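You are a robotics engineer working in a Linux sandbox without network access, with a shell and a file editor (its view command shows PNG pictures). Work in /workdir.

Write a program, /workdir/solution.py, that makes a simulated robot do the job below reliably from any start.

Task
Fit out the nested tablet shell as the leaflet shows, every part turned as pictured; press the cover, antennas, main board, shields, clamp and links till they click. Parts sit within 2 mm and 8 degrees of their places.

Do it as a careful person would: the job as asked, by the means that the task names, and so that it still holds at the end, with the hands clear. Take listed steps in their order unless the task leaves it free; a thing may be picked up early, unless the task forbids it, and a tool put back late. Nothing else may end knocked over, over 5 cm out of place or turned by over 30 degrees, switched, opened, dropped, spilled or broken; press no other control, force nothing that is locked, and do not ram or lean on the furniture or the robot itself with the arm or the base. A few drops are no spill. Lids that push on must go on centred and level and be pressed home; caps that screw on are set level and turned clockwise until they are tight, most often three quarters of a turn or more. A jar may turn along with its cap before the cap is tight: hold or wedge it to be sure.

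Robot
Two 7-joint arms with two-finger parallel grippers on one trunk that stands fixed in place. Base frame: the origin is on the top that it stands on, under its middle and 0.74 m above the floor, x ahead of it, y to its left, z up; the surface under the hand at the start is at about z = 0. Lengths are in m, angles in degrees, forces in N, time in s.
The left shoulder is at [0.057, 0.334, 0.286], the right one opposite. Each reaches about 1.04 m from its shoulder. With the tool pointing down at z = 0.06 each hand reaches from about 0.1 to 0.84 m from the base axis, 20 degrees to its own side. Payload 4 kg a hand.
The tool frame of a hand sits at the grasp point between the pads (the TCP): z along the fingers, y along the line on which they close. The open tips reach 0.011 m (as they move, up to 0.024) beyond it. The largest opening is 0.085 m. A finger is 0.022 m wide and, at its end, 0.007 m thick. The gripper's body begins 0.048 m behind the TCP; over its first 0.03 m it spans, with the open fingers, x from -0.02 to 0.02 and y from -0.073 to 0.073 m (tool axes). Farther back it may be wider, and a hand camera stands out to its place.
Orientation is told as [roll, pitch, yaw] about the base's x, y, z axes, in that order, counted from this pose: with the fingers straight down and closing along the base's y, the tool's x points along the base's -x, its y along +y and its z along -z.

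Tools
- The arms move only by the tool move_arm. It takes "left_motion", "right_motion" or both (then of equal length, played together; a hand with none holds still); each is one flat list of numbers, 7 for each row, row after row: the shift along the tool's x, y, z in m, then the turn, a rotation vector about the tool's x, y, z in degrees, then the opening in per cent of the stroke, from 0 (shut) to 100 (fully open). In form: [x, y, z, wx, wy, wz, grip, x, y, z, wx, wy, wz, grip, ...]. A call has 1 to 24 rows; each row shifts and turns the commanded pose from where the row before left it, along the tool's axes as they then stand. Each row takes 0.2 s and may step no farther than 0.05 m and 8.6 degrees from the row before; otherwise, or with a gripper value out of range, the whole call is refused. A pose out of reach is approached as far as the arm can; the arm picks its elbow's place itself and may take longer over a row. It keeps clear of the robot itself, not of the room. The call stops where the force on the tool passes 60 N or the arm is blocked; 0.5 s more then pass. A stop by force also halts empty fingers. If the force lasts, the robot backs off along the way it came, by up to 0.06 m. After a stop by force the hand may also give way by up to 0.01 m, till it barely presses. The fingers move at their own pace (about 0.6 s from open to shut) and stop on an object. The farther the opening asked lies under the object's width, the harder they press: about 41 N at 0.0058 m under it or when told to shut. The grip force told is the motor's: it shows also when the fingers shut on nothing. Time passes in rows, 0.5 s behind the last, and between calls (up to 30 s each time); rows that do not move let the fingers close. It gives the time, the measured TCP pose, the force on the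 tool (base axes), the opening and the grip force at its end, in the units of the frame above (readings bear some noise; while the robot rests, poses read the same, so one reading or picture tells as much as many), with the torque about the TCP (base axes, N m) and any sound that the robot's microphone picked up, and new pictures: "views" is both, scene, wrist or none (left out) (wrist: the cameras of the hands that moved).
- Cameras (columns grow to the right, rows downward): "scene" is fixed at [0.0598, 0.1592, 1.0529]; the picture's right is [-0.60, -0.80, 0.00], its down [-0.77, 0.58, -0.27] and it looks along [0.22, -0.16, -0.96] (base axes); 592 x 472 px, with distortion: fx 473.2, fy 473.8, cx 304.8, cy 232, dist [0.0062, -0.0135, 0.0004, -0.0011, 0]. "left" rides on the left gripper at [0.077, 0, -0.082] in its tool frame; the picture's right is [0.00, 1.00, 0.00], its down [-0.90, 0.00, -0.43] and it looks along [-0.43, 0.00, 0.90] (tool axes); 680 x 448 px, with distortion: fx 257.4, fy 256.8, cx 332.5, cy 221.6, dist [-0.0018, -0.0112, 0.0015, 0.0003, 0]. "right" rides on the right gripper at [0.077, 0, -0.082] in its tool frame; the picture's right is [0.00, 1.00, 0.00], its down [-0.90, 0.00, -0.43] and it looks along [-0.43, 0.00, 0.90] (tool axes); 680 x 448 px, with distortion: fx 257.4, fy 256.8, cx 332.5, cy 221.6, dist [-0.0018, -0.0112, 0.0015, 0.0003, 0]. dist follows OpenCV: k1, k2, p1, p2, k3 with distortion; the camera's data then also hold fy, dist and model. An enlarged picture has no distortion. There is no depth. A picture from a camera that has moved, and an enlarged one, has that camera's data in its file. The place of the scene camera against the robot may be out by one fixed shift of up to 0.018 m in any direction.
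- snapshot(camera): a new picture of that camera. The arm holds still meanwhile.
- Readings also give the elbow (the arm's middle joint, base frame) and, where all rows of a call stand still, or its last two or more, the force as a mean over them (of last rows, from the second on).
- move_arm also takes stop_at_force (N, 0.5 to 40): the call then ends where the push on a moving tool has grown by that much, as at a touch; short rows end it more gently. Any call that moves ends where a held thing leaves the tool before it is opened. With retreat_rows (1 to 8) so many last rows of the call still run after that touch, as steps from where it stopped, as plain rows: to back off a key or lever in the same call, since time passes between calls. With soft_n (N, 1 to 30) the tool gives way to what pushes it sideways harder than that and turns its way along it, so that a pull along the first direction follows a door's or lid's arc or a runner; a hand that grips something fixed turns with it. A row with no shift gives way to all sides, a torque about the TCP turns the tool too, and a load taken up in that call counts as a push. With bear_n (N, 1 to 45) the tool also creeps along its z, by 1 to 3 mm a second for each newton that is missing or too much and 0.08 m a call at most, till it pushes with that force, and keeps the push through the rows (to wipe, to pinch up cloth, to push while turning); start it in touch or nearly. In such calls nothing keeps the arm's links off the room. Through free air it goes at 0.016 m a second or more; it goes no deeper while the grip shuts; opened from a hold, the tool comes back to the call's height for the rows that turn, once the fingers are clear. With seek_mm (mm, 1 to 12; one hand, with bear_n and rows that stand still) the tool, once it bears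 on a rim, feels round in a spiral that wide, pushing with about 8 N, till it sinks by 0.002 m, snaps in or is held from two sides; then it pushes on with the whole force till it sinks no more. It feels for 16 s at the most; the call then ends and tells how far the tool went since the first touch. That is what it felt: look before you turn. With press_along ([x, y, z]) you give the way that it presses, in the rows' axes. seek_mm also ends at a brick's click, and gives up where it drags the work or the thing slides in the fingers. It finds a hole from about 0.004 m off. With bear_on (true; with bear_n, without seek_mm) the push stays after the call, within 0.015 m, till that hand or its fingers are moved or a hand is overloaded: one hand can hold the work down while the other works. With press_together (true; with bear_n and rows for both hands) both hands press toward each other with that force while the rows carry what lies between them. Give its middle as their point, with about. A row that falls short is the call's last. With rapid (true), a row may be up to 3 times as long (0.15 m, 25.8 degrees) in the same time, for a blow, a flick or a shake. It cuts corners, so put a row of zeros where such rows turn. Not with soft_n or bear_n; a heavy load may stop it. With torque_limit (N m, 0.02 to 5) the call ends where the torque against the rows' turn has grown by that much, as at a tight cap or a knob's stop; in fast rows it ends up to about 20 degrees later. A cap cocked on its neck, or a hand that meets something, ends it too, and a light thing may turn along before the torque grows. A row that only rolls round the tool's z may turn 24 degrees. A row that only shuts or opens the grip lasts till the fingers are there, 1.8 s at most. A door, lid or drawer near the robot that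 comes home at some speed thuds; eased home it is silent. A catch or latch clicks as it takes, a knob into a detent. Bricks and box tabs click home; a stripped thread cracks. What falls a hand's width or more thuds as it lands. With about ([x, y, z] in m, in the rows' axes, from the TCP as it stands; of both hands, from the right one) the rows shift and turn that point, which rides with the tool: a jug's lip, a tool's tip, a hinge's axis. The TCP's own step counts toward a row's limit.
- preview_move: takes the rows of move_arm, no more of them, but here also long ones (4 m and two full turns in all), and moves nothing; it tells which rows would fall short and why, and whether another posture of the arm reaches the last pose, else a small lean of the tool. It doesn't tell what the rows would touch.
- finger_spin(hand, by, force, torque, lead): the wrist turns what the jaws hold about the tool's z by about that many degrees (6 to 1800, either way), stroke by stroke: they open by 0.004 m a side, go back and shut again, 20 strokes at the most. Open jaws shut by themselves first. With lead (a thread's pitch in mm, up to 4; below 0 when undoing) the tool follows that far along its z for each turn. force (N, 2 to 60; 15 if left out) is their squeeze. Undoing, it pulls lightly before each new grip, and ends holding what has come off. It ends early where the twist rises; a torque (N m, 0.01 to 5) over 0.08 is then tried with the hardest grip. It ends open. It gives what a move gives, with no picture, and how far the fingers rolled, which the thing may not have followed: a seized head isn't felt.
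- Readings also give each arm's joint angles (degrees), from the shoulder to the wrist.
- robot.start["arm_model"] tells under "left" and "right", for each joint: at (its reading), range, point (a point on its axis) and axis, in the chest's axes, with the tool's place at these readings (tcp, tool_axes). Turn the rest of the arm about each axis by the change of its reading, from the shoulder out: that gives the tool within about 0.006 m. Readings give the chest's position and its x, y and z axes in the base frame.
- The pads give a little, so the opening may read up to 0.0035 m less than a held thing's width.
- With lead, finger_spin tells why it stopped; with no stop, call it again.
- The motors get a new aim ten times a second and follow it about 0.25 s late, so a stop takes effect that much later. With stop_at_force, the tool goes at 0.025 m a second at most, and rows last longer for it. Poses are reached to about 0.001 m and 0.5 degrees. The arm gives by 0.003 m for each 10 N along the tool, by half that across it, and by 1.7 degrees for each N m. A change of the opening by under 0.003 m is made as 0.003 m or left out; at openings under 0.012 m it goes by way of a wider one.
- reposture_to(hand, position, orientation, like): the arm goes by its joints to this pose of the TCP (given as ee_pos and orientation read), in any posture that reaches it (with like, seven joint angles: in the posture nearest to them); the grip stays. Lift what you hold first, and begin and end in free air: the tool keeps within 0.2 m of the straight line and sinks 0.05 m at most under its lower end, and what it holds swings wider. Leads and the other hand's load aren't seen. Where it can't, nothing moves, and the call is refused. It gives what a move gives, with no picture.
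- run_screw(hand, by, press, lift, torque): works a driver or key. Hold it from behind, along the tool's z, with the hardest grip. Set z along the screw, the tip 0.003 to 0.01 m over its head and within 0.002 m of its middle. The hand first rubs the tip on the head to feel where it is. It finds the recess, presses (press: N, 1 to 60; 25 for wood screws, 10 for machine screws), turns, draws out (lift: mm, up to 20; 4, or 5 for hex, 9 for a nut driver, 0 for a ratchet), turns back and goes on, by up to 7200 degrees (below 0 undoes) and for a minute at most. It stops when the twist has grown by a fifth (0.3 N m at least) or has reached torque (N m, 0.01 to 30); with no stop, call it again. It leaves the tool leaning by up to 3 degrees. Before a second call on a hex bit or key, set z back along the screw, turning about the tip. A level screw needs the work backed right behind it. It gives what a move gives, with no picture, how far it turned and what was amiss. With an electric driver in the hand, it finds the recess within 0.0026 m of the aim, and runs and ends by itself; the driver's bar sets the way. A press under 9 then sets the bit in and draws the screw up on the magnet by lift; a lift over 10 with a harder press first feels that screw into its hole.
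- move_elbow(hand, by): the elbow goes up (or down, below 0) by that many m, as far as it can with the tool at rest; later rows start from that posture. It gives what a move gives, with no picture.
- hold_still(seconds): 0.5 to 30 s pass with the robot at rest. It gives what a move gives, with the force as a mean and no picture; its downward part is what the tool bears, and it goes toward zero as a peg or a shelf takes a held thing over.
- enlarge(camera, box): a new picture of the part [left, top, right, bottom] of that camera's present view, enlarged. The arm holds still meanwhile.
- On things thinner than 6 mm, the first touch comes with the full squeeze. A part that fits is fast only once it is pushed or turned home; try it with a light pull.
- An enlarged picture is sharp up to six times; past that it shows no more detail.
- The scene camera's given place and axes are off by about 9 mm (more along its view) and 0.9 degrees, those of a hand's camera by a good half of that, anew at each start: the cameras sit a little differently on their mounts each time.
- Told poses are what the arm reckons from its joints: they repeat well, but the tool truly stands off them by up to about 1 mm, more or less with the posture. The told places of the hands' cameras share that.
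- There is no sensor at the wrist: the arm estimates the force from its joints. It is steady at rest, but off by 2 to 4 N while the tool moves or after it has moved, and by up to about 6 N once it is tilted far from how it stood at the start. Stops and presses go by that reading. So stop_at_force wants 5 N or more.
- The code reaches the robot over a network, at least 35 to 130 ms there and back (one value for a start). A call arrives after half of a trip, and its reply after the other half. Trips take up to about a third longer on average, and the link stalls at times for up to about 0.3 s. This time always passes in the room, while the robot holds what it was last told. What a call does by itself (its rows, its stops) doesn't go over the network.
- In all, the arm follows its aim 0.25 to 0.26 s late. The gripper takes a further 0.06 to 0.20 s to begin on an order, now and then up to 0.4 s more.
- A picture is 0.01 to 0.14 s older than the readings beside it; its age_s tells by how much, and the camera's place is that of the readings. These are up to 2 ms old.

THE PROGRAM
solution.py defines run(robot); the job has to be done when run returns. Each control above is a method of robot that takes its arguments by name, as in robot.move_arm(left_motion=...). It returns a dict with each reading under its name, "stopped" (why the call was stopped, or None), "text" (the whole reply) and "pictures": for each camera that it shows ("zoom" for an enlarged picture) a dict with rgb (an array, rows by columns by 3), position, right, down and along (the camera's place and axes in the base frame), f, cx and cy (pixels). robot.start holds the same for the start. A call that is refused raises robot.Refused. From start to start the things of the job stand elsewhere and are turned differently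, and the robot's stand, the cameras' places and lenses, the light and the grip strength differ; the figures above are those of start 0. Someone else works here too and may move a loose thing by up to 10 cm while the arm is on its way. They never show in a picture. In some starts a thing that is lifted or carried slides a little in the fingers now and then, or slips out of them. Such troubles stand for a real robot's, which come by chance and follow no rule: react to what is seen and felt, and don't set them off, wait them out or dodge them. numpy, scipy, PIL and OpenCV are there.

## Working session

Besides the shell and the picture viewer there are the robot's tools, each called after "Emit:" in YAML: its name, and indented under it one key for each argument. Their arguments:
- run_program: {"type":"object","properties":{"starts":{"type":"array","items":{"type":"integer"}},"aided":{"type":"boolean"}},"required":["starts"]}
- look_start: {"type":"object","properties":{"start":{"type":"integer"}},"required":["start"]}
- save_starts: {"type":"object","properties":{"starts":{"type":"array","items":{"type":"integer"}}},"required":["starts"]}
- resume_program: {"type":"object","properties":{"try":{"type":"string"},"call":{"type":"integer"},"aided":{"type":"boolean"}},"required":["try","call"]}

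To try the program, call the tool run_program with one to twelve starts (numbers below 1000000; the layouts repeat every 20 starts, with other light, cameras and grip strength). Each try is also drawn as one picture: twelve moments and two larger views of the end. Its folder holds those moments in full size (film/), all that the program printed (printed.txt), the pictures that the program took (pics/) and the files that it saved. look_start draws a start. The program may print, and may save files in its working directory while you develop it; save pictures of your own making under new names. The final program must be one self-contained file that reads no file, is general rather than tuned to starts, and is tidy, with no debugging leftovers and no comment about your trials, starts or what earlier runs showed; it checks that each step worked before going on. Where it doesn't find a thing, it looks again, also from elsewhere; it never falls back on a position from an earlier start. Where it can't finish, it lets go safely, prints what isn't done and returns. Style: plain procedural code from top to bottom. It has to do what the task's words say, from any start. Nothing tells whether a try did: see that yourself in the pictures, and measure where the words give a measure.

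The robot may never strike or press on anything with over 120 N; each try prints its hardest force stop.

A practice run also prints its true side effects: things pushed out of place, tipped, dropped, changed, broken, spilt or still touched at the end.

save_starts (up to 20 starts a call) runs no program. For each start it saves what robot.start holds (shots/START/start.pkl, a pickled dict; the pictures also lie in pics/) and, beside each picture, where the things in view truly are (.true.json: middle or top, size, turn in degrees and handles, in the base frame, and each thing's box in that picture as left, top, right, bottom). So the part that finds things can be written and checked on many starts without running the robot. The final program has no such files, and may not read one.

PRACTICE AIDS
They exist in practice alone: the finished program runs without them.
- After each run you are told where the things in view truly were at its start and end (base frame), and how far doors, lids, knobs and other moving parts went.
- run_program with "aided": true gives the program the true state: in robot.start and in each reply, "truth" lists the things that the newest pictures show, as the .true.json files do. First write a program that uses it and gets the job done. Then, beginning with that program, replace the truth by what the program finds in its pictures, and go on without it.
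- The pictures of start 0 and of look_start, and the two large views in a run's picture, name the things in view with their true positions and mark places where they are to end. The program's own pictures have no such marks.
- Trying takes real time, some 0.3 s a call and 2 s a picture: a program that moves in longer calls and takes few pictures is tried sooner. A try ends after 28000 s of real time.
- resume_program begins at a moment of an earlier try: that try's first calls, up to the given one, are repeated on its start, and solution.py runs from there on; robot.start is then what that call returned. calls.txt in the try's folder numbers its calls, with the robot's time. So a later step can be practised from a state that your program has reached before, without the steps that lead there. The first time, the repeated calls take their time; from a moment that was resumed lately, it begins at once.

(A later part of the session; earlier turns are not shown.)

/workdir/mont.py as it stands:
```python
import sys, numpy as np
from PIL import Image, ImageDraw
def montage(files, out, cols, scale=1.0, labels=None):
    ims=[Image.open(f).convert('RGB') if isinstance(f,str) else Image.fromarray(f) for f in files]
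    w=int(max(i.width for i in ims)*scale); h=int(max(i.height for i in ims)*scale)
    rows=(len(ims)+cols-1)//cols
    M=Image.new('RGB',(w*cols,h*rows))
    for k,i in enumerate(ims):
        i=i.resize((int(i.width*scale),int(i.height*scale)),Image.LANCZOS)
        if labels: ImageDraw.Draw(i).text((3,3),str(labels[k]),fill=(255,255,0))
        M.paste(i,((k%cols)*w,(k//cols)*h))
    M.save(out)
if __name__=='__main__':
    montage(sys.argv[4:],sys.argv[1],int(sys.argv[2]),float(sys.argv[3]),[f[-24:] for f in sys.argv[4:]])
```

Emit:
run_program:
  starts: [440,441,442,444,445,446,449,450,451,456,458,459]

```text
start 440: the program ran to its end; ended at 1280 s after 1196 calls; force stops 0; side effects: none; picture: runs/069_start440/film.png
truly, at the start (base frame, m): kitted charging board middle [0.401, -0.368, 0.015], turned 74.0 degrees; vibration motor middle [0.255, -0.193, 0.016], turned -106.0 degrees; headphone jack middle [0.237, -0.254, 0.016], turned 166.0 degrees; volume key block middle [0.261, -0.342, 0.016], turned -20.0 degrees; rear camera middle [0.266, 0.265, 0.016], turned -59.0 degrees; front camera middle [0.231, 0.342, 0.016], turned -73.0 degrees; battery cell middle [0.366, -0.22, 0.015], turned -104.0 degrees; speaker box middle [0.308, -0.177, 0.016], turned -103.0 degrees; battery cell middle [0.33, -0.339, 0.015], turned -108.0 degrees; speaker box middle [0.293, -0.235, 0.016], turned -14.0 degrees; port cover middle [0.273, -0.29, 0.015], turned -109.0 degrees; ribbon clamp middle [0.258, 0.396, 0.016], turned -69.0 degrees; main board middle [0.394, 0.314, 0.015], turned -63.0 degrees; large shield middle [0.39, 0.396, 0.012], turned 25.0 degrees; small shield middle [0.361, 0.457, 0.012], turned -68.0 degrees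; antenna middle [0.317, 0.274, 0.016], turned -62.0 degrees
truly, at the end (base frame, m): kitted charging board middle [0.321, -0.072, 0.015], turned 90.0 degrees; vibration motor middle [0.259, -0.018, 0.016], turned -102.0 degrees; headphone jack middle [0.383, -0.018, 0.016], turned -90.0 degrees; volume key block middle [0.384, 0.046, 0.016], turned -90.0 degrees; rear camera middle [0.38, 0.126, 0.017], turned -90.0 degrees; front camera middle [0.261, 0.126, 0.017], turned -91.0 degrees; battery cell middle [0.351, 0.011, 0.016], turned -90.0 degrees; speaker box middle [0.374, -0.06, 0.016], turned -90.0 degrees; battery cell middle [0.289, 0.011, 0.016], turned -90.0 degrees; speaker box middle [0.268, -0.06, 0.016], turned -90.0 degrees; port cover middle [0.32, -0.078, 0.018], turned -90.0 degrees; ribbon clamp middle [0.32, 0.067, 0.017], turned -90.0 degrees; main board middle [0.32, 0.103, 0.017], turned -90.0 degrees; large shield middle [0.344, 0.106, 0.019], turned 89.0 degrees; small shield middle [0.298, 0.106, 0.019], turned -91.0 degrees; antenna middle [0.379, 0.092, 0.016], turned -90.0 degrees
All parts are fitted.

start 441: the program ran to its end; ended at 1408 s after 1321 calls; force stops 0; side effects: none; picture: runs/069_start441/film.png
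truly, at the start (base frame, m): kitted charging board middle [0.366, -0.322, 0.015], turned 72.0 degrees; vibration motor middle [0.226, -0.143, 0.016], turned -108.0 degrees; headphone jack middle [0.206, -0.203, 0.016], turned 164.0 degrees; volume key block middle [0.227, -0.292, 0.016], turned -22.0 degrees; rear camera middle [0.193, 0.344, 0.016], turned -77.0 degrees; front camera middle [0.182, 0.427, 0.016], turned -91.0 degrees; battery cell middle [0.336, -0.174, 0.015], turned -106.0 degrees; speaker box middle [0.279, -0.128, 0.016], turned -105.0 degrees; battery cell middle [0.296, -0.291, 0.015], turned -110.0 degrees; speaker box middle [0.263, -0.186, 0.016], turned -16.0 degrees; port cover middle [0.241, -0.24, 0.015], turned -111.0 degrees; ribbon clamp middle [0.225, 0.471, 0.016], turned -87.0 degrees; main board middle [0.33, 0.351, 0.015], turned -81.0 degrees; large shield middle [0.35, 0.43, 0.012], turned 7.0 degrees; small shield middle [0.342, 0.497, 0.012], turned -86.0 degrees; antenna middle [0.244, 0.336, 0.016], turned -80.0 degrees
truly, at the end (base frame, m): kitted charging board middle [0.271, -0.022, 0.015], turned 90.0 degrees; vibration motor middle [0.208, 0.033, 0.016], turned -108.0 degrees; headphone jack middle [0.333, 0.032, 0.016], turned -89.0 degrees; volume key block middle [0.334, 0.096, 0.016], turned -90.0 degrees; rear camera middle [0.33, 0.176, 0.017], turned -90.0 degrees; front camera middle [0.211, 0.176, 0.017], turned -89.0 degrees; battery cell middle [0.301, 0.061, 0.016], turned -90.0 degrees; speaker box middle [0.323, -0.01, 0.016], turned -90.0 degrees; battery cell middle [0.24, 0.061, 0.016], turned -90.0 degrees; speaker box middle [0.217, -0.01, 0.016], turned -91.0 degrees; port cover middle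 [0.27, -0.028, 0.018], turned -90.0 degrees; ribbon clamp middle [0.27, 0.117, 0.017], turned 90.0 degrees; main board middle [0.27, 0.153, 0.017], turned -90.0 degrees; large shield middle [0.294, 0.156, 0.019], turned 90.0 degrees; small shield middle [0.248, 0.156, 0.019], turned -90.0 degrees; antenna middle [0.329, 0.142, 0.016], turned -90.0 degrees
the left hand did not get through (stopped in row 17 (left hand): the held thing left the tool; the commanded pose is now the measured one); trying again
All parts are fitted.

start 442: the program ran to its end; ended at 1413 s after 1319 calls; force stops 0; side effects: none; picture: runs/069_start442/film.png
truly, at the start (base frame, m): kitted charging board middle [0.389, -0.379, 0.015], turned 95.0 degrees; vibration motor middle [0.191, -0.266, 0.016], turned -85.0 degrees; headphone jack middle [0.195, -0.33, 0.016], turned -173.0 degrees; volume key block middle [0.248, -0.404, 0.016], turned 1.0 degrees; rear camera middle [0.278, 0.333, 0.016], turned -94.0 degrees; front camera middle [0.293, 0.416, 0.016], turned -108.0 degrees; battery cell middle [0.304, -0.253, 0.015], turned -83.0 degrees; speaker box middle [0.234, -0.233, 0.016], turned -82.0 degrees; battery cell middle [0.312, -0.377, 0.015], turned -87.0 degrees; speaker box middle [0.241, -0.292, 0.016], turned 7.0 degrees; port cover middle [0.242, -0.35, 0.015], turned -88.0 degrees; ribbon clamp middle [0.347, 0.445, 0.016], turned -104.0 degrees; main board middle [0.411, 0.299, 0.015], turned -98.0 degrees; large shield middle [0.454, 0.369, 0.012], turned -10.0 degrees; small shield middle [0.466, 0.436, 0.012], turned -103.0 degrees; antenna middle [0.325, 0.311, 0.016], turned -97.0 degrees
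truly, at the end (base frame, m): kitted charging board middle [0.32, -0.072, 0.015], turned 90.0 degrees; vibration motor middle [0.258, -0.018, 0.016], turned 67.0 degrees; headphone jack middle [0.383, -0.018, 0.016], turned -90.0 degrees; volume key block middle [0.383, 0.046, 0.016], turned -90.0 degrees; rear camera middle [0.379, 0.126, 0.017], turned -90.0 degrees; front camera middle [0.261, 0.126, 0.017], turned -91.0 degrees; battery cell middle [0.351, 0.011, 0.016], turned -90.0 degrees; speaker box middle [0.373, -0.06, 0.016], turned -90.0 degrees; battery cell middle [0.289, 0.011, 0.016], turned -90.0 degrees; speaker box middle [0.267, -0.06, 0.016], turned 90.0 degrees; port cover middle [0.32, -0.078, 0.018], turned -90.0 degrees; ribbon clamp middle [0.32, 0.067, 0.017], turned -90.0 degrees; main board middle [0.32, 0.103, 0.017], turned -90.0 degrees; large shield middle [0.344, 0.106, 0.019], turned 91.0 degrees; small shield middle [0.298, 0.106, 0.019], turned -89.0 degrees; antenna middle [0.379, 0.092, 0.016], turned -90.0 degrees
All parts are fitted.

start 444: the program ran to its end; ended at 1397 s after 1319 calls; force stops 0; side effects: none; picture: runs/069_start444/film.png
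truly, at the start (base frame, m): kitted charging board middle [0.421, -0.283, 0.015], turned 89.0 degrees; vibration motor middle [0.235, -0.152, 0.016], turned -91.0 degrees; headphone jack middle [0.233, -0.216, 0.016], turned -179.0 degrees; volume key block middle [0.279, -0.295, 0.016], turned -5.0 degrees; rear camera middle [0.188, 0.399, 0.016], turned -98.0 degrees; front camera middle [0.208, 0.481, 0.016], turned -112.0 degrees; battery cell middle [0.349, -0.15, 0.015], turned -89.0 degrees; speaker box middle [0.281, -0.123, 0.016], turned -88.0 degrees; battery cell middle [0.345, -0.274, 0.015], turned -93.0 degrees; speaker box middle [0.282, -0.183, 0.016], turned 1.0 degrees; port cover middle [0.277, -0.241, 0.015], turned -94.0 degrees; ribbon clamp middle [0.264, 0.506, 0.016], turned -108.0 degrees; main board middle [0.318, 0.356, 0.015], turned -102.0 degrees; large shield middle [0.366, 0.423, 0.012], turned -14.0 degrees; small shield middle [0.382, 0.489, 0.012], turned -107.0 degrees; antenna middle [0.233, 0.373, 0.016], turned -101.0 degrees
truly, at the end (base frame, m): kitted charging board middle [0.271, 0.028, 0.015], turned 90.0 degrees; vibration motor middle [0.208, 0.082, 0.016], turned -96.0 degrees; headphone jack middle [0.333, 0.082, 0.016], turned -90.0 degrees; volume key block middle [0.333, 0.146, 0.016], turned -90.0 degrees; rear camera middle [0.329, 0.226, 0.017], turned -90.0 degrees; front camera middle [0.211, 0.226, 0.017], turned -91.0 degrees; battery cell middle [0.301, 0.111, 0.016], turned -90.0 degrees; speaker box middle [0.323, 0.04, 0.016], turned -90.0 degrees; battery cell middle [0.24, 0.111, 0.016], turned -90.0 degrees; speaker box middle [0.218, 0.04, 0.016], turned 90.0 degrees; port cover middle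 [0.27, 0.022, 0.018], turned -90.0 degrees; ribbon clamp middle [0.27, 0.167, 0.017], turned -90.0 degrees; main board middle [0.27, 0.203, 0.017], turned -90.0 degrees; large shield middle [0.294, 0.206, 0.019], turned -90.0 degrees; small shield middle [0.248, 0.206, 0.019], turned -90.0 degrees; antenna middle [0.329, 0.192, 0.016], turned -90.0 degrees
All parts are fitted.

start 445: the program ran to its end; ended at 1365 s after 1267 calls; force stops 0; side effects: none; picture: runs/069_start445/film.png
truly, at the start (base frame, m): kitted charging board middle [0.338, -0.37, 0.015], turned 76.0 degrees; vibration motor middle [0.186, -0.2, 0.016], turned -104.0 degrees; headphone jack middle [0.17, -0.262, 0.016], turned 168.0 degrees; volume key block middle [0.197, -0.349, 0.016], turned -18.0 degrees; rear camera middle [0.201, 0.278, 0.016], turned -94.0 degrees; front camera middle [0.215, 0.361, 0.016], turned -108.0 degrees; battery cell middle [0.298, -0.224, 0.015], turned -102.0 degrees; speaker box middle [0.238, -0.182, 0.016], turned -101.0 degrees; battery cell middle [0.266, -0.344, 0.015], turned -106.0 degrees; speaker box middle [0.225, -0.241, 0.016], turned -12.0 degrees; port cover middle [0.208, -0.296, 0.015], turned -107.0 degrees; ribbon clamp middle [0.269, 0.391, 0.016], turned -104.0 degrees; main board middle [0.334, 0.245, 0.015], turned -98.0 degrees; large shield middle [0.377, 0.315, 0.012], turned -10.0 degrees; small shield middle [0.388, 0.382, 0.012], turned -103.0 degrees; antenna middle [0.248, 0.256, 0.016], turned -97.0 degrees
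truly, at the end (base frame, m): kitted charging board middle [0.32, -0.072, 0.015], turned 90.0 degrees; vibration motor middle [0.258, -0.018, 0.016], turned -101.0 degrees; headphone jack middle [0.383, -0.018, 0.016], turned -90.0 degrees; volume key block middle [0.383, 0.046, 0.016], turned -90.0 degrees; rear camera middle [0.379, 0.126, 0.017], turned -90.0 degrees; front camera middle [0.261, 0.126, 0.017], turned -90.0 degrees; battery cell middle [0.351, 0.011, 0.016], turned -90.0 degrees; speaker box middle [0.373, -0.06, 0.016], turned -90.0 degrees; battery cell middle [0.289, 0.012, 0.016], turned -90.0 degrees; speaker box middle [0.267, -0.06, 0.016], turned -90.0 degrees; port cover middle [0.32, -0.078, 0.018], turned -90.0 degrees; ribbon clamp middle [0.32, 0.067, 0.017], turned -90.0 degrees; main board middle [0.32, 0.103, 0.017], turned -90.0 degrees; large shield middle [0.344, 0.106, 0.019], turned -90.0 degrees; small shield middle [0.298, 0.106, 0.019], turned -90.0 degrees; antenna middle [0.379, 0.092, 0.016], turned -90.0 degrees
All parts are fitted.

start 446: the program ran to its end; ended at 1781 s after 1654 calls; force stops 1, the hardest at 60 N; side effects: none; picture: runs/069_start446/film.png
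truly, at the start (base frame, m): kitted charging board middle [0.397, -0.349, 0.015], turned 116.0 degrees; headphone jack middle [0.199, -0.375, 0.016], turned -152.0 degrees; volume key block middle [0.276, -0.424, 0.016], turned 22.0 degrees; rear camera middle [0.229, 0.325, 0.016], turned -99.0 degrees; front camera middle [0.25, 0.406, 0.016], turned -113.0 degrees; battery cell middle [0.272, -0.263, 0.015], turned -62.0 degrees; speaker box middle [0.2, -0.27, 0.016], turned -61.0 degrees; battery cell middle [0.325, -0.375, 0.015], turned -66.0 degrees; speaker box middle [0.228, -0.323, 0.016], turned 28.0 degrees; port cover middle [0.25, -0.376, 0.015], turned -67.0 degrees; ribbon clamp middle [0.307, 0.43, 0.016], turned -109.0 degrees; main board middle [0.358, 0.28, 0.015], turned -103.0 degrees; large shield middle [0.407, 0.345, 0.012], turned -15.0 degrees; small shield middle [0.425, 0.411, 0.012], turned -108.0 degrees; antenna middle [0.273, 0.298, 0.016], turned -102.0 degrees; battery link middle [0.347, 0.366, 0.014], turned -101.0 degrees
truly, at the end (base frame, m): kitted charging board middle [0.32, -0.073, 0.015], turned 90.0 degrees; vibration motor middle [0.258, -0.018, 0.016], turned 71.0 degrees; headphone jack middle [0.383, -0.017, 0.018], turned -90.0 degrees; volume key block middle [0.338, 0.05, 0.016], turned -123.0 degrees; rear camera middle [0.379, 0.126, 0.017], turned -90.0 degrees; front camera middle [0.261, 0.125, 0.017], turned -90.0 degrees; battery cell middle [0.351, 0.01, 0.019], turned -90.0 degrees; speaker box middle [0.373, -0.061, 0.016], turned -90.0 degrees; battery cell middle [0.325, -0.375, 0.015], turned -66.0 degrees; speaker box middle [0.267, -0.06, 0.016], turned 90.0 degrees; port cover middle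 [0.32, -0.079, 0.018], turned -90.0 degrees; ribbon clamp middle [0.32, 0.067, 0.017], turned -90.0 degrees; main board middle [0.32, 0.103, 0.017], turned -90.0 degrees; large shield middle [0.344, 0.106, 0.019], turned 90.0 degrees; small shield middle [0.298, 0.106, 0.019], turned -90.0 degrees; antenna middle [0.379, 0.092, 0.016], turned -90.0 degrees
the left hand did not get through (stopped in row 4 (left hand): the held thing left the tool; the commanded pose is now the measured one); trying again
Stopped: the battery cell could not be fitted. Not done: battery cell, battery cell, battery link, battery link

start 449: the program ran to its end; ended at 1447 s after 1315 calls; force stops 0; side effects: none; picture: runs/069_start449/film.png
truly, at the start (base frame, m): kitted charging board middle [0.425, -0.386, 0.015], turned 80.0 degrees; vibration motor middle [0.262, -0.227, 0.016], turned -100.0 degrees; headphone jack middle [0.25, -0.29, 0.016], turned 172.0 degrees; volume key block middle [0.283, -0.375, 0.016], turned -14.0 degrees; rear camera middle [0.289, 0.285, 0.016], turned -54.0 degrees; front camera middle [0.246, 0.357, 0.016], turned -68.0 degrees; battery cell middle [0.375, -0.243, 0.015], turned -98.0 degrees; speaker box middle [0.312, -0.206, 0.016], turned -97.0 degrees; battery cell middle [0.352, -0.365, 0.015], turned -102.0 degrees; speaker box middle [0.304, -0.265, 0.016], turned -8.0 degrees; port cover middle [0.29, -0.322, 0.015], turned -103.0 degrees; ribbon clamp middle [0.268, 0.414, 0.016], turned -64.0 degrees; main board middle [0.412, 0.345, 0.015], turned -58.0 degrees; large shield middle [0.399, 0.426, 0.012], turned 30.0 degrees; small shield middle [0.365, 0.485, 0.012], turned -63.0 degrees; antenna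 middle [0.339, 0.298, 0.016], turned -57.0 degrees
truly, at the end (base frame, m): kitted charging board middle [0.32, -0.073, 0.015], turned 90.0 degrees; vibration motor middle [0.258, -0.018, 0.016], turned -113.0 degrees; headphone jack middle [0.383, -0.018, 0.016], turned -90.0 degrees; volume key block middle [0.383, 0.046, 0.016], turned -91.0 degrees; rear camera middle [0.379, 0.125, 0.017], turned -90.0 degrees; front camera middle [0.26, 0.125, 0.017], turned -90.0 degrees; battery cell middle [0.35, 0.01, 0.016], turned -90.0 degrees; speaker box middle [0.373, -0.06, 0.016], turned -90.0 degrees; battery cell middle [0.288, 0.01, 0.016], turned -90.0 degrees; speaker box middle [0.267, -0.06, 0.016], turned -91.0 degrees; port cover middle [0.32, -0.078, 0.018], turned -90.0 degrees; ribbon clamp middle [0.32, 0.067, 0.017], turned -90.0 degrees; main board middle [0.32, 0.103, 0.017], turned -90.0 degrees; large shield middle [0.344, 0.106, 0.019], turned 90.0 degrees; small shield middle [0.298, 0.106, 0.019], turned -90.0 degrees; antenna middle [0.379, 0.092, 0.016], turned -90.0 degrees
the left hand did not get through (stopped in row 9 (left hand): the held thing left the tool; the commanded pose is now the measured one); trying again
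All parts are fitted.

start 450: the program ran to its end; ended at 1375 s after 1274 calls; force stops 0; side effects: none; picture: runs/069_start450/film.png
truly, at the start (base frame, m): kitted charging board middle [0.364, -0.115, 0.015], turned 116.0 degrees; vibration motor middle [0.139, -0.083, 0.016], turned -64.0 degrees; headphone jack middle [0.166, -0.141, 0.016], turned -152.0 degrees; volume key block middle [0.243, -0.19, 0.016], turned 22.0 degrees; rear camera middle [0.227, 0.442, 0.016], turned -74.0 degrees; front camera middle [0.212, 0.524, 0.016], turned -88.0 degrees; battery cell middle [0.239, -0.029, 0.015], turned -62.0 degrees; speaker box middle [0.167, -0.036, 0.016], turned -61.0 degrees; battery cell middle [0.292, -0.141, 0.015], turned -66.0 degrees; speaker box middle [0.195, -0.088, 0.016], turned 28.0 degrees; port cover middle [0.217, -0.142, 0.015], turned -67.0 degrees; ribbon clamp middle [0.252, 0.57, 0.016], turned -84.0 degrees; main board middle [0.363, 0.457, 0.015], turned -78.0 degrees; large shield middle [0.379, 0.537, 0.012], turned 10.0 degrees; small shield middle [0.367, 0.604, 0.012], turned -83.0 degrees; antenna middle [0.279, 0.437, 0.016], turned -77.0 degrees
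truly, at the end (base frame, m): kitted charging board middle [0.321, 0.128, 0.015], turned 90.0 degrees; vibration motor middle [0.258, 0.182, 0.016], turned -63.0 degrees; headphone jack middle [0.383, 0.183, 0.016], turned -90.0 degrees; volume key block middle [0.383, 0.246, 0.016], turned -90.0 degrees; rear camera middle [0.379, 0.327, 0.017], turned -90.0 degrees; front camera middle [0.262, 0.326, 0.017], turned -90.0 degrees; battery cell middle [0.351, 0.211, 0.016], turned -90.0 degrees; speaker box middle [0.373, 0.14, 0.016], turned -90.0 degrees; battery cell middle [0.289, 0.212, 0.016], turned -90.0 degrees; speaker box middle [0.267, 0.14, 0.016], turned 90.0 degrees; port cover middle [0.32, 0.122, 0.018], turned -90.0 degrees; ribbon clamp middle [0.32, 0.267, 0.017], turned -90.0 degrees; main board middle [0.32, 0.303, 0.017], turned -90.0 degrees; large shield middle [0.344, 0.306, 0.019], turned 89.0 degrees; small shield middle [0.298, 0.306, 0.019], turned -90.0 degrees; antenna middle [0.379, 0.292, 0.016], turned -90.0 degrees
All parts are fitted.

start 451: the program ran to its end; ended at 1257 s after 1172 calls; force stops 0; side effects: none; picture: runs/069_start451/film.png
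truly, at the start (base frame, m): kitted charging board middle [0.422, -0.361, 0.015], turned 95.0 degrees; vibration motor middle [0.223, -0.25, 0.016], turned -85.0 degrees; headphone jack middle [0.228, -0.314, 0.016], turned -173.0 degrees; volume key block middle [0.282, -0.387, 0.016], turned 1.0 degrees; rear camera middle [0.241, 0.225, 0.016], turned -57.0 degrees; front camera middle [0.202, 0.299, 0.016], turned -71.0 degrees; battery cell middle [0.337, -0.236, 0.015], turned -83.0 degrees; speaker box middle [0.267, -0.216, 0.016], turned -82.0 degrees; battery cell middle [0.346, -0.359, 0.015], turned -87.0 degrees; speaker box middle [0.274, -0.275, 0.016], turned 7.0 degrees; port cover middle [0.275, -0.334, 0.015], turned -88.0 degrees; ribbon clamp middle [0.228, 0.355, 0.016], turned -67.0 degrees; main board middle [0.367, 0.279, 0.015], turned -61.0 degrees; large shield middle [0.359, 0.36, 0.012], turned 27.0 degrees; small shield middle [0.328, 0.42, 0.012], turned -66.0 degrees; antenna middle [0.292, 0.235, 0.016], turned -60.0 degrees
truly, at the end (base frame, m): kitted charging board middle [0.27, -0.122, 0.015], turned 90.0 degrees; vibration motor middle [0.208, -0.068, 0.016], turned -85.0 degrees; headphone jack middle [0.333, -0.068, 0.016], turned -90.0 degrees; volume key block middle [0.333, -0.004, 0.016], turned -90.0 degrees; rear camera middle [0.329, 0.076, 0.017], turned -90.0 degrees; front camera middle [0.211, 0.076, 0.017], turned -91.0 degrees; battery cell middle [0.301, -0.039, 0.016], turned -90.0 degrees; speaker box middle [0.323, -0.11, 0.016], turned -90.0 degrees; battery cell middle [0.239, -0.039, 0.016], turned -90.0 degrees; speaker box middle [0.217, -0.11, 0.016], turned 91.0 degrees; port cover middle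 [0.27, -0.128, 0.018], turned -90.0 degrees; ribbon clamp middle [0.27, 0.017, 0.017], turned -90.0 degrees; main board middle [0.27, 0.053, 0.017], turned -90.0 degrees; large shield middle [0.294, 0.056, 0.019], turned 90.0 degrees; small shield middle [0.248, 0.056, 0.019], turned -90.0 degrees; antenna middle [0.329, 0.042, 0.016], turned -90.0 degrees
All parts are fitted.

start 456: the program ran to its end; ended at 1295 s after 1200 calls; force stops 1, the hardest at 60 N; side effects: none; picture: runs/069_start456/film.png
truly, at the start (base frame, m): kitted charging board middle [0.447, -0.34, 0.015], turned 102.0 degrees; vibration motor middle [0.236, -0.255, 0.016], turned -78.0 degrees; headphone jack middle [0.249, -0.318, 0.016], turned -166.0 degrees; volume key block middle [0.311, -0.384, 0.016], turned 8.0 degrees; rear camera middle [0.176, 0.316, 0.016], turned -98.0 degrees; front camera middle [0.196, 0.397, 0.016], turned -112.0 degrees; battery cell middle [0.346, -0.227, 0.015], turned -76.0 degrees; speaker box middle [0.274, -0.216, 0.016], turned -75.0 degrees; battery cell middle [0.371, -0.348, 0.015], turned -80.0 degrees; speaker box middle [0.289, -0.274, 0.016], turned 14.0 degrees; port cover middle [0.298, -0.332, 0.015], turned -81.0 degrees; ribbon clamp middle [0.252, 0.423, 0.016], turned -108.0 degrees; main board middle [0.307, 0.273, 0.015], turned -102.0 degrees; large shield middle [0.354, 0.34, 0.012], turned -14.0 degrees; small shield middle [0.371, 0.406, 0.012], turned -107.0 degrees; antenna middle [0.221, 0.29, 0.016], turned -101.0 degrees
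truly, at the end (base frame, m): kitted charging board middle [0.32, -0.073, 0.015], turned 91.0 degrees; vibration motor middle [0.258, -0.019, 0.016], turned -68.0 degrees; headphone jack middle [0.383, -0.018, 0.016], turned -90.0 degrees; volume key block middle [0.383, 0.046, 0.016], turned -90.0 degrees; rear camera middle [0.379, 0.126, 0.017], turned -90.0 degrees; front camera middle [0.261, 0.125, 0.017], turned -90.0 degrees; battery cell middle [0.351, 0.011, 0.016], turned -90.0 degrees; speaker box middle [0.373, -0.06, 0.016], turned -90.0 degrees; battery cell middle [0.289, 0.011, 0.016], turned -90.0 degrees; speaker box middle [0.267, -0.06, 0.016], turned 90.0 degrees; port cover middle [0.32, -0.078, 0.018], turned -90.0 degrees; ribbon clamp middle [0.32, 0.067, 0.017], turned -90.0 degrees; main board middle [0.32, 0.103, 0.017], turned -90.0 degrees; large shield middle [0.344, 0.106, 0.019], turned -90.0 degrees; small shield middle [0.298, 0.106, 0.019], turned -90.0 degrees; antenna middle [0.379, 0.092, 0.016], turned -90.0 degrees
All parts are fitted.

start 458: the program ran to its end; ended at 1314 s after 1189 calls; force stops 0; side effects: none; picture: runs/069_start458/film.png
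truly, at the start (base frame, m): kitted charging board middle [0.416, -0.347, 0.015], turned 87.0 degrees; vibration motor middle [0.235, -0.209, 0.016], turned -93.0 degrees; headphone jack middle [0.231, -0.273, 0.016], turned 179.0 degrees; volume key block middle [0.274, -0.353, 0.016], turned -7.0 degrees; rear camera middle [0.225, 0.311, 0.016], turned -85.0 degrees; front camera middle [0.227, 0.395, 0.016], turned -99.0 degrees; battery cell middle [0.349, -0.211, 0.015], turned -91.0 degrees; speaker box middle [0.282, -0.181, 0.016], turned -90.0 degrees; battery cell middle [0.341, -0.335, 0.015], turned -95.0 degrees; speaker box middle [0.281, -0.241, 0.016], turned -1.0 degrees; port cover middle [0.274, -0.299, 0.015], turned -96.0 degrees; ribbon clamp middle [0.276, 0.432, 0.016], turned -95.0 degrees; main board middle [0.361, 0.297, 0.015], turned -89.0 degrees; large shield middle [0.393, 0.373, 0.012], turned -1.0 degrees; small shield middle [0.395, 0.441, 0.012], turned -94.0 degrees; antenna middle [0.274, 0.296, 0.016], turned -88.0 degrees
truly, at the end (base frame, m): kitted charging board middle [0.32, -0.072, 0.015], turned 90.0 degrees; vibration motor middle [0.258, -0.018, 0.016], turned -98.0 degrees; headphone jack middle [0.383, -0.018, 0.016], turned -90.0 degrees; volume key block middle [0.383, 0.046, 0.016], turned -90.0 degrees; rear camera middle [0.379, 0.126, 0.017], turned -90.0 degrees; front camera middle [0.261, 0.126, 0.017], turned -90.0 degrees; battery cell middle [0.351, 0.011, 0.016], turned -90.0 degrees; speaker box middle [0.373, -0.06, 0.016], turned -90.0 degrees; battery cell middle [0.289, 0.011, 0.016], turned -90.0 degrees; speaker box middle [0.267, -0.06, 0.016], turned -90.0 degrees; port cover middle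 [0.32, -0.078, 0.018], turned -90.0 degrees; ribbon clamp middle [0.32, 0.067, 0.017], turned -90.0 degrees; main board middle [0.32, 0.103, 0.017], turned -90.0 degrees; large shield middle [0.344, 0.106, 0.019], turned -90.0 degrees; small shield middle [0.298, 0.106, 0.019], turned -90.0 degrees; antenna middle [0.379, 0.092, 0.016], turned -90.0 degrees
All parts are fitted.

start 459: the program ran to its end; ended at 1498 s after 1295 calls; force stops 0; side effects: none; picture: runs/069_start459/film.png
truly, at the start (base frame, m): kitted charging board middle [0.378, -0.379, 0.015], turned 100.0 degrees; headphone jack middle [0.181, -0.348, 0.016], turned -168.0 degrees; volume key block middle [0.241, -0.417, 0.016], turned 6.0 degrees; rear camera middle [0.185, 0.284, 0.016], turned -73.0 degrees; front camera middle [0.169, 0.366, 0.016], turned -87.0 degrees; battery cell middle [0.283, -0.261, 0.015], turned -78.0 degrees; speaker box middle [0.211, -0.248, 0.016], turned -77.0 degrees; battery cell middle [0.302, -0.384, 0.015], turned -82.0 degrees; speaker box middle [0.223, -0.306, 0.016], turned 12.0 degrees; port cover middle [0.229, -0.364, 0.015], turned -83.0 degrees; ribbon clamp middle [0.209, 0.412, 0.016], turned -83.0 degrees; main board middle [0.321, 0.3, 0.015], turned -77.0 degrees; large shield middle [0.336, 0.38, 0.012], turned 11.0 degrees; small shield middle [0.323, 0.447, 0.012], turned -82.0 degrees; antenna middle [0.236, 0.279, 0.016], turned -76.0 degrees; battery link middle [0.273, 0.373, 0.014], turned -75.0 degrees
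truly, at the end (base frame, m): kitted charging board middle [0.32, -0.073, 0.015], turned 90.0 degrees; vibration motor middle [0.258, -0.018, 0.016], turned 71.0 degrees; headphone jack middle [0.383, -0.018, 0.016], turned -90.0 degrees; volume key block middle [0.383, 0.046, 0.016], turned -90.0 degrees; rear camera middle [0.379, 0.126, 0.017], turned -90.0 degrees; front camera middle [0.261, 0.126, 0.017], turned -90.0 degrees; battery cell middle [0.351, 0.011, 0.016], turned -90.0 degrees; speaker box middle [0.373, -0.06, 0.016], turned -90.0 degrees; battery cell middle [0.289, 0.011, 0.016], turned -90.0 degrees; speaker box middle [0.267, -0.06, 0.016], turned 90.0 degrees; port cover middle [0.32, -0.078, 0.018], turned -90.0 degrees; ribbon clamp middle [0.32, 0.067, 0.017], turned 90.0 degrees; main board middle [0.32, 0.103, 0.017], turned -90.0 degrees; large shield middle [0.344, 0.106, 0.019], turned 90.0 degrees; small shield middle [0.298, 0.106, 0.019], turned -90.0 degrees; antenna middle [0.379, 0.092, 0.016], turned -90.0 degrees
All parts are fitted.
```

```bash
cd /workdir && md5sum solution.py && ls runs | tail -14 && cat last.sh && ./last.sh 069 && ls -la v/last.jpg && ls runs/069_start446 && tail -30 runs/069_start446/printed.txt
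```

```text
af3fb6a0fb58a0fcc498ff905d197510  solution.py
068_start428
068_start431
069_start440
069_start441
069_start442
069_start444
069_start445
069_start446
069_start449
069_start450
069_start451
069_start456
069_start458
069_start459
#!/bin/bash
# last.sh RUN: montage of the last enlarged picture of each start
python3 mont.py v/last.jpg 3 0.75 $(for d in runs/$1_*; do ls -v $d/pics/*zoom*.png | tail -1; done)
-rw-r--r-- 1 agent agent 280050 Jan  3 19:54 v/last.jpg
calls.txt
film
film.png
pics
printed.txt
solution.py
the left hand did not get through (stopped in row 4 (left hand): the held thing left the tool; the commanded pose is now the measured one); trying again
Stopped: the battery cell could not be fitted. Not done: battery cell, battery cell, battery link, battery link
```

View /workdir/v/last.jpg

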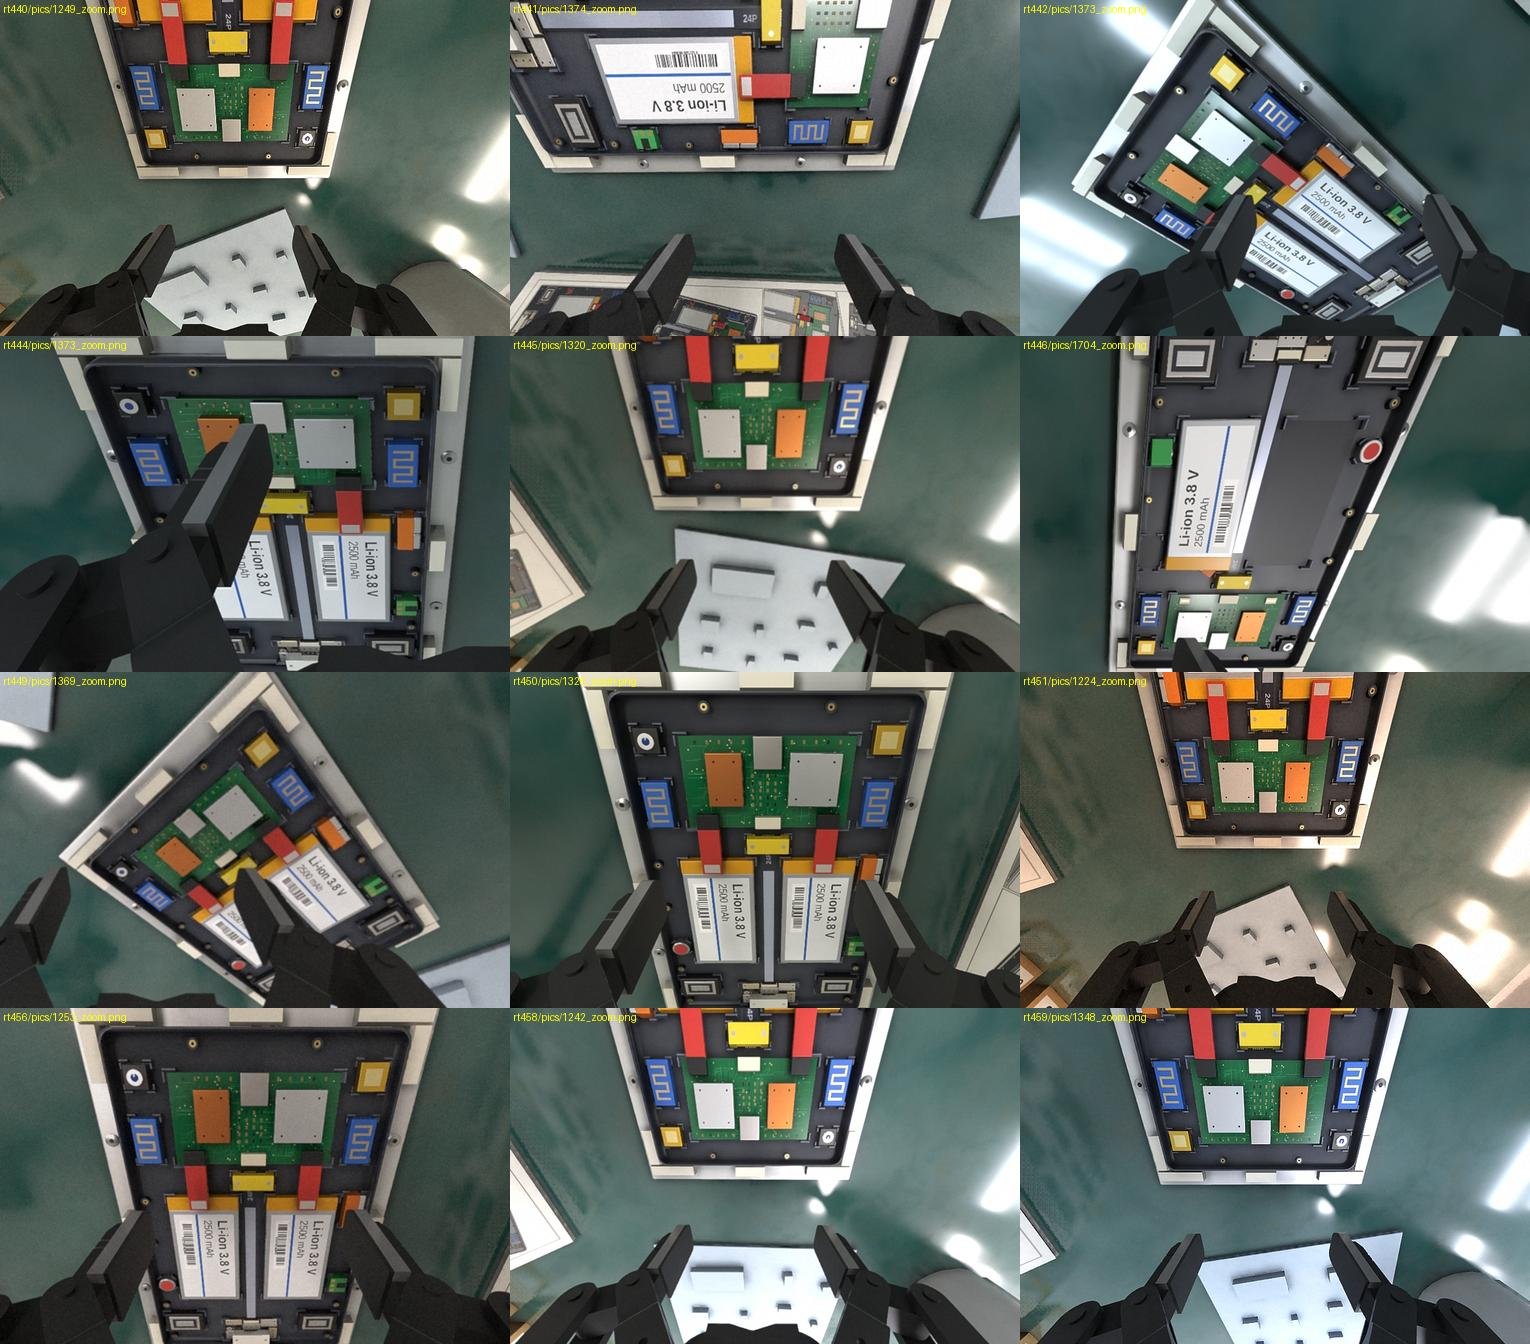

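View /workdir/runs/069_start446/film.png

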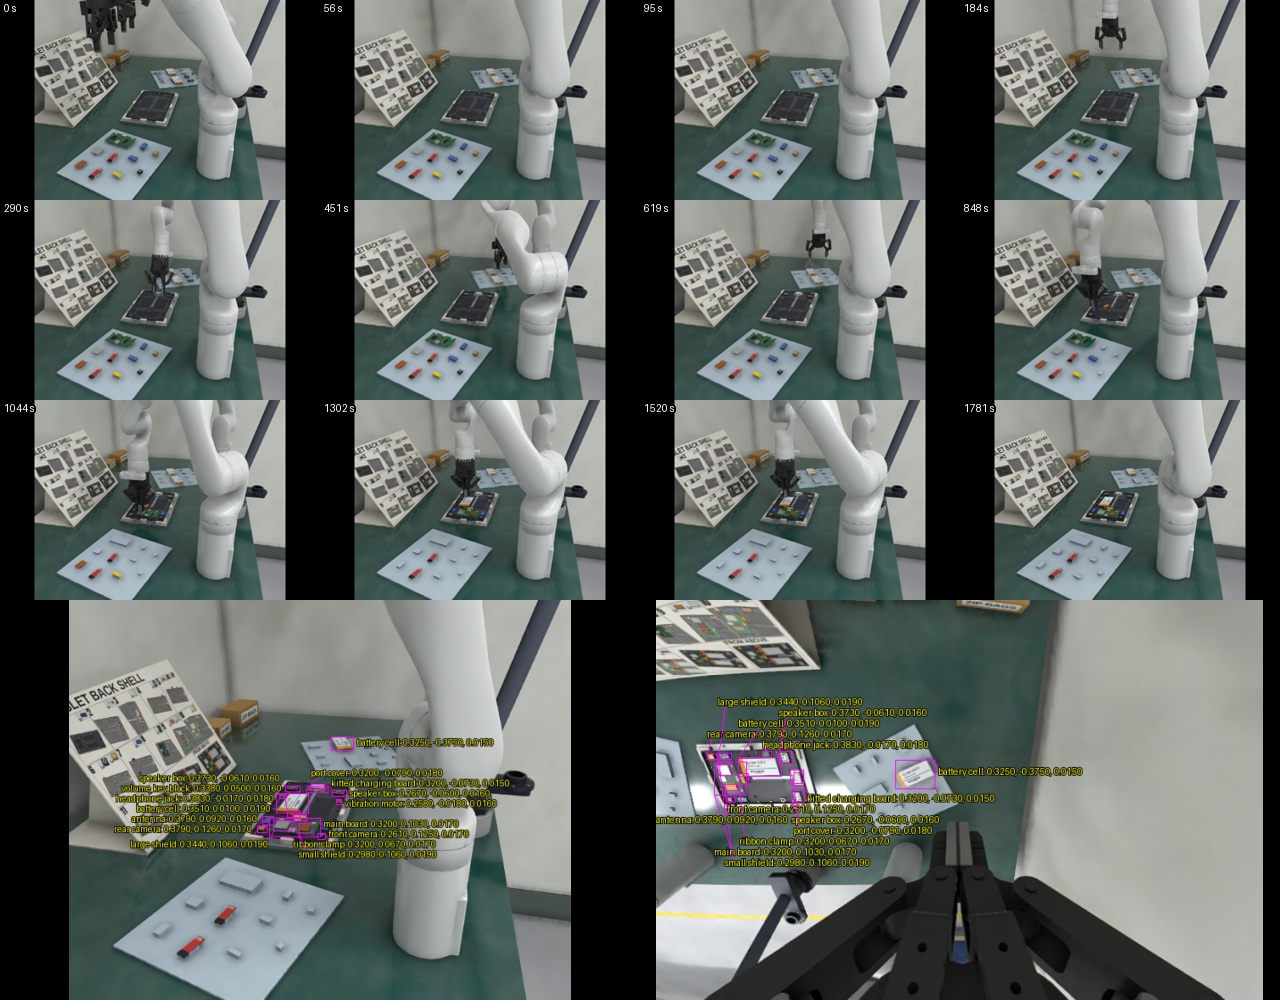

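```bash
cd /workdir && for d in runs/069_*; do echo "== $d"; cmp $d/solution.py solution.py; cat $d/printed.txt; done
```

```text
== runs/069_start440
All parts are fitted.
== runs/069_start441
the left hand did not get through (stopped in row 17 (left hand): the held thing left the tool; the commanded pose is now the measured one); trying again
All parts are fitted.
== runs/069_start442
All parts are fitted.
== runs/069_start444
All parts are fitted.
== runs/069_start445
All parts are fitted.
== runs/069_start446
the left hand did not get through (stopped in row 4 (left hand): the held thing left the tool; the commanded pose is now the measured one); trying again
Stopped: the battery cell could not be fitted. Not done: battery cell, battery cell, battery link, battery link
== runs/069_start449
the left hand did not get through (stopped in row 9 (left hand): the held thing left the tool; the commanded pose is now the measured one); trying again
All parts are fitted.
== runs/069_start450
All parts are fitted.
== runs/069_start451
All parts are fitted.
== runs/069_start456
All parts are fitted.
== runs/069_start458
All parts are fitted.
== runs/069_start459
All parts are fitted.
```

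```bash
cd /workdir && cat mont.py sheet.py; ls runs/069_start441/film; ls -v runs/069_start441/pics/*.png | tail -8; echo; grep -n -i "stopped\|left the tool\|thud" runs/069_start446/calls.txt | cut -c1-220 | grep -v -i "grown\|touch" | head -20; ls -v runs/069_start446/pics/*.png | xargs -n1 basename | tr '\n' ' '; python3 mont.py v/l441.jpg 3 0.75 $(ls -v runs/069_start441/pics/*.png | tail -9)
```

```text
import sys, numpy as np
from PIL import Image, ImageDraw
def montage(files, out, cols, scale=1.0, labels=None):
    ims=[Image.open(f).convert('RGB') if isinstance(f,str) else Image.fromarray(f) for f in files]
    w=int(max(i.width for i in ims)*scale); h=int(max(i.height for i in ims)*scale)
    rows=(len(ims)+cols-1)//cols
    M=Image.new('RGB',(w*cols,h*rows))
    for k,i in enumerate(ims):
        i=i.resize((int(i.width*scale),int(i.height*scale)),Image.LANCZOS)
        if labels: ImageDraw.Draw(i).text((3,3),str(labels[k]),fill=(255,255,0))
        M.paste(i,((k%cols)*w,(k//cols)*h))
    M.save(out)
if __name__=='__main__':
    montage(sys.argv[4:],sys.argv[1],int(sys.argv[2]),float(sys.argv[3]),[f[-24:] for f in sys.argv[4:]])
import glob,re,sys,numpy as np
from PIL import Image,ImageDraw
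num=lambda f:int(re.findall(r'(\d+)_zoom',f)[0])
fs=sorted(glob.glob('runs/%s/pics/*zoom.png'%sys.argv[1]),key=num)
fs=[f for f in fs if int(sys.argv[2])<=num(f)<=int(sys.argv[3])]
print(len(fs))
W=220;H=150;cols=8
M=Image.new('RGB',(W*cols,H*((len(fs)+cols-1)//cols)))
for k,f in enumerate(fs):
    i=Image.open(f).convert('RGB'); i.thumbnail((W,H)); ImageDraw.Draw(i).text((2,2),str(num(f)),fill=(255,0,255)); M.paste(i,((k%cols)*W,(k//cols)*H))
M.save('v/a.jpg',quality=90)
00_0s.png
01_39s.png
02_90s.png
03_136s.png
04_245s.png
05_340s.png
06_517s.png
07_710s.png
08_879s.png
09_1031s.png
10_1267s.png
11_1408s.png
runs/069_start441/pics/1352_zoom.png
runs/069_start441/pics/1354_zoom.png
runs/069_start441/pics/1358_zoom.png
runs/069_start441/pics/1362_zoom.png
runs/069_start441/pics/1364_zoom.png
runs/069_start441/pics/1368_zoom.png
runs/069_start441/pics/1372_zoom.png
runs/069_start441/pics/1374_zoom.png

000_left.png 000_right.png 000_scene.png 013_left.png 017_zoom.png 022_zoom.png 026_zoom.png 031_zoom.png 035_zoom.png 052_zoom.png 056_zoom.png 061_zoom.png 065_zoom.png 070_zoom.png 081_zoom.png 088_zoom.png 093_zoom.png 097_zoom.png 103_zoom.png 115_zoom.png 123_zoom.png 128_zoom.png 134_zoom.png 138_zoom.png 144_zoom.png 153_zoom.png 155_zoom.png 169_zoom.png 173_zoom.png 176_zoom.png 190_zoom.png 194_zoom.png 203_zoom.png 214_zoom.png 216_zoom.png 238_zoom.png 242_zoom.png 245_zoom.png 265_zoom.png 269_zoom.png 276_zoom.png 284_zoom.png 286_zoom.png 307_zoom.png 311_zoom.png 313_zoom.png 327_zoom.png 331_zoom.png 336_zoom.png 345_zoom.png 347_zoom.png 362_zoom.png 366_zoom.png 368_zoom.png 382_zoom.png 386_zoom.png 392_zoom.png 402_zoom.png 404_zoom.png 421_zoom.png 425_zoom.png 427_zoom.png 441_zoom.png 445_zoom.png 451_zoom.png 459_zoom.png 461_zoom.png 477_zoom.png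 481_zoom.png 486_zoom.png 494_zoom.png 496_zoom.png 518_zoom.png 522_zoom.png 524_zoom.png 539_zoom.png 543_zoom.png 548_zoom.png 557_zoom.png 559_zoom.png 571_zoom.png 575_zoom.png 577_zoom.png 592_zoom.png 596_zoom.png 602_zoom.png 610_zoom.png 612_zoom.png 629_zoom.png 633_zoom.png 635_zoom.png 652_zoom.png 656_zoom.png 661_zoom.png 672_zoom.png 674_zoom.png 692_zoom.png 696_zoom.png 698_zoom.png 711_zoom.png 716_zoom.png 721_zoom.png 729_zoom.png 731_zoom.png 750_zoom.png 754_zoom.png 756_zoom.png 773_zoom.png 777_zoom.png 782_zoom.png 792_zoom.png 794_zoom.png 807_zoom.png 811_zoom.png 813_zoom.png 830_zoom.png 834_zoom.png 840_zoom.png 849_zoom.png 851_zoom.png 861_zoom.png 865_zoom.png 867_zoom.png 884_zoom.png 889_zoom.png 894_zoom.png 902_zoom.png 904_zoom.png 924_zoom.png 928_zoom.png 930_zoom.png 946_zoom.png 950_zoom.png 955_zoom.png 963_zoom.png 965_zoom.png 981_zoom.png 985_zoom.png 987_zoom.png 1002_zoom.png 1006_zoom.png 1011_zoom.png 1019_zoom.png 1021_zoom.png 1034_zoom.png 1038_zoom.png 1040_zoom.png 1052_zoom.png 1056_zoom.png 1062_zoom.png 1071_zoom.png 1076_zoom.png 1080_zoom.png 1085_zoom.png 1093_zoom.png 1096_zoom.png 1109_zoom.png 1113_zoom.png 1115_zoom.png 1127_zoom.png 1131_zoom.png 1133_zoom.png 1144_zoom.png 1148_zoom.png 1150_zoom.png 1163_zoom.png 1167_zoom.png 1169_zoom.png 1181_zoom.png 1185_zoom.png 1187_zoom.png 1200_zoom.png 1204_zoom.png 1206_zoom.png 1211_zoom.png 1219_zoom.png 1221_zoom.png 1236_zoom.png 1240_zoom.png 1242_zoom.png 1255_zoom.png 1259_zoom.png 1261_zoom.png 1272_zoom.png 1276_zoom.png 1278_zoom.png 1290_zoom.png 1294_zoom.png 1296_zoom.png 1307_zoom.png 1311_zoom.png 1313_zoom.png 1328_zoom.png 1332_zoom.png 1334_zoom.png 1340_zoom.png 1348_zoom.png 1350_zoom.png 1382_zoom.png 1386_zoom.png 1388_zoom.png 1400_zoom.png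 1404_zoom.png 1406_zoom.png 1417_zoom.png 1421_zoom.png 1423_zoom.png 1436_zoom.png 1440_zoom.png 1442_zoom.png 1453_zoom.png 1457_zoom.png 1459_zoom.png 1471_zoom.png 1475_zoom.png 1477_zoom.png 1482_zoom.png 1491_zoom.png 1493_zoom.png 1512_zoom.png 1516_zoom.png 1519_zoom.png 1531_zoom.png 1535_zoom.png 1537_zoom.png 1548_zoom.png 1552_zoom.png 1554_zoom.png 1566_zoom.png 1570_zoom.png 1572_zoom.png 1583_zoom.png 1587_zoom.png 1589_zoom.png 1601_zoom.png 1605_zoom.png 1607_zoom.png 1612_zoom.png 1621_zoom.png 1623_zoom.png 1640_zoom.png 1644_zoom.png 1646_zoom.png 1658_zoom.png 1662_zoom.png 1664_zoom.png 1675_zoom.png 1679_zoom.png 1681_zoom.png 1698_zoom.png 1702_zoom.png 1704_zoom.png 
```

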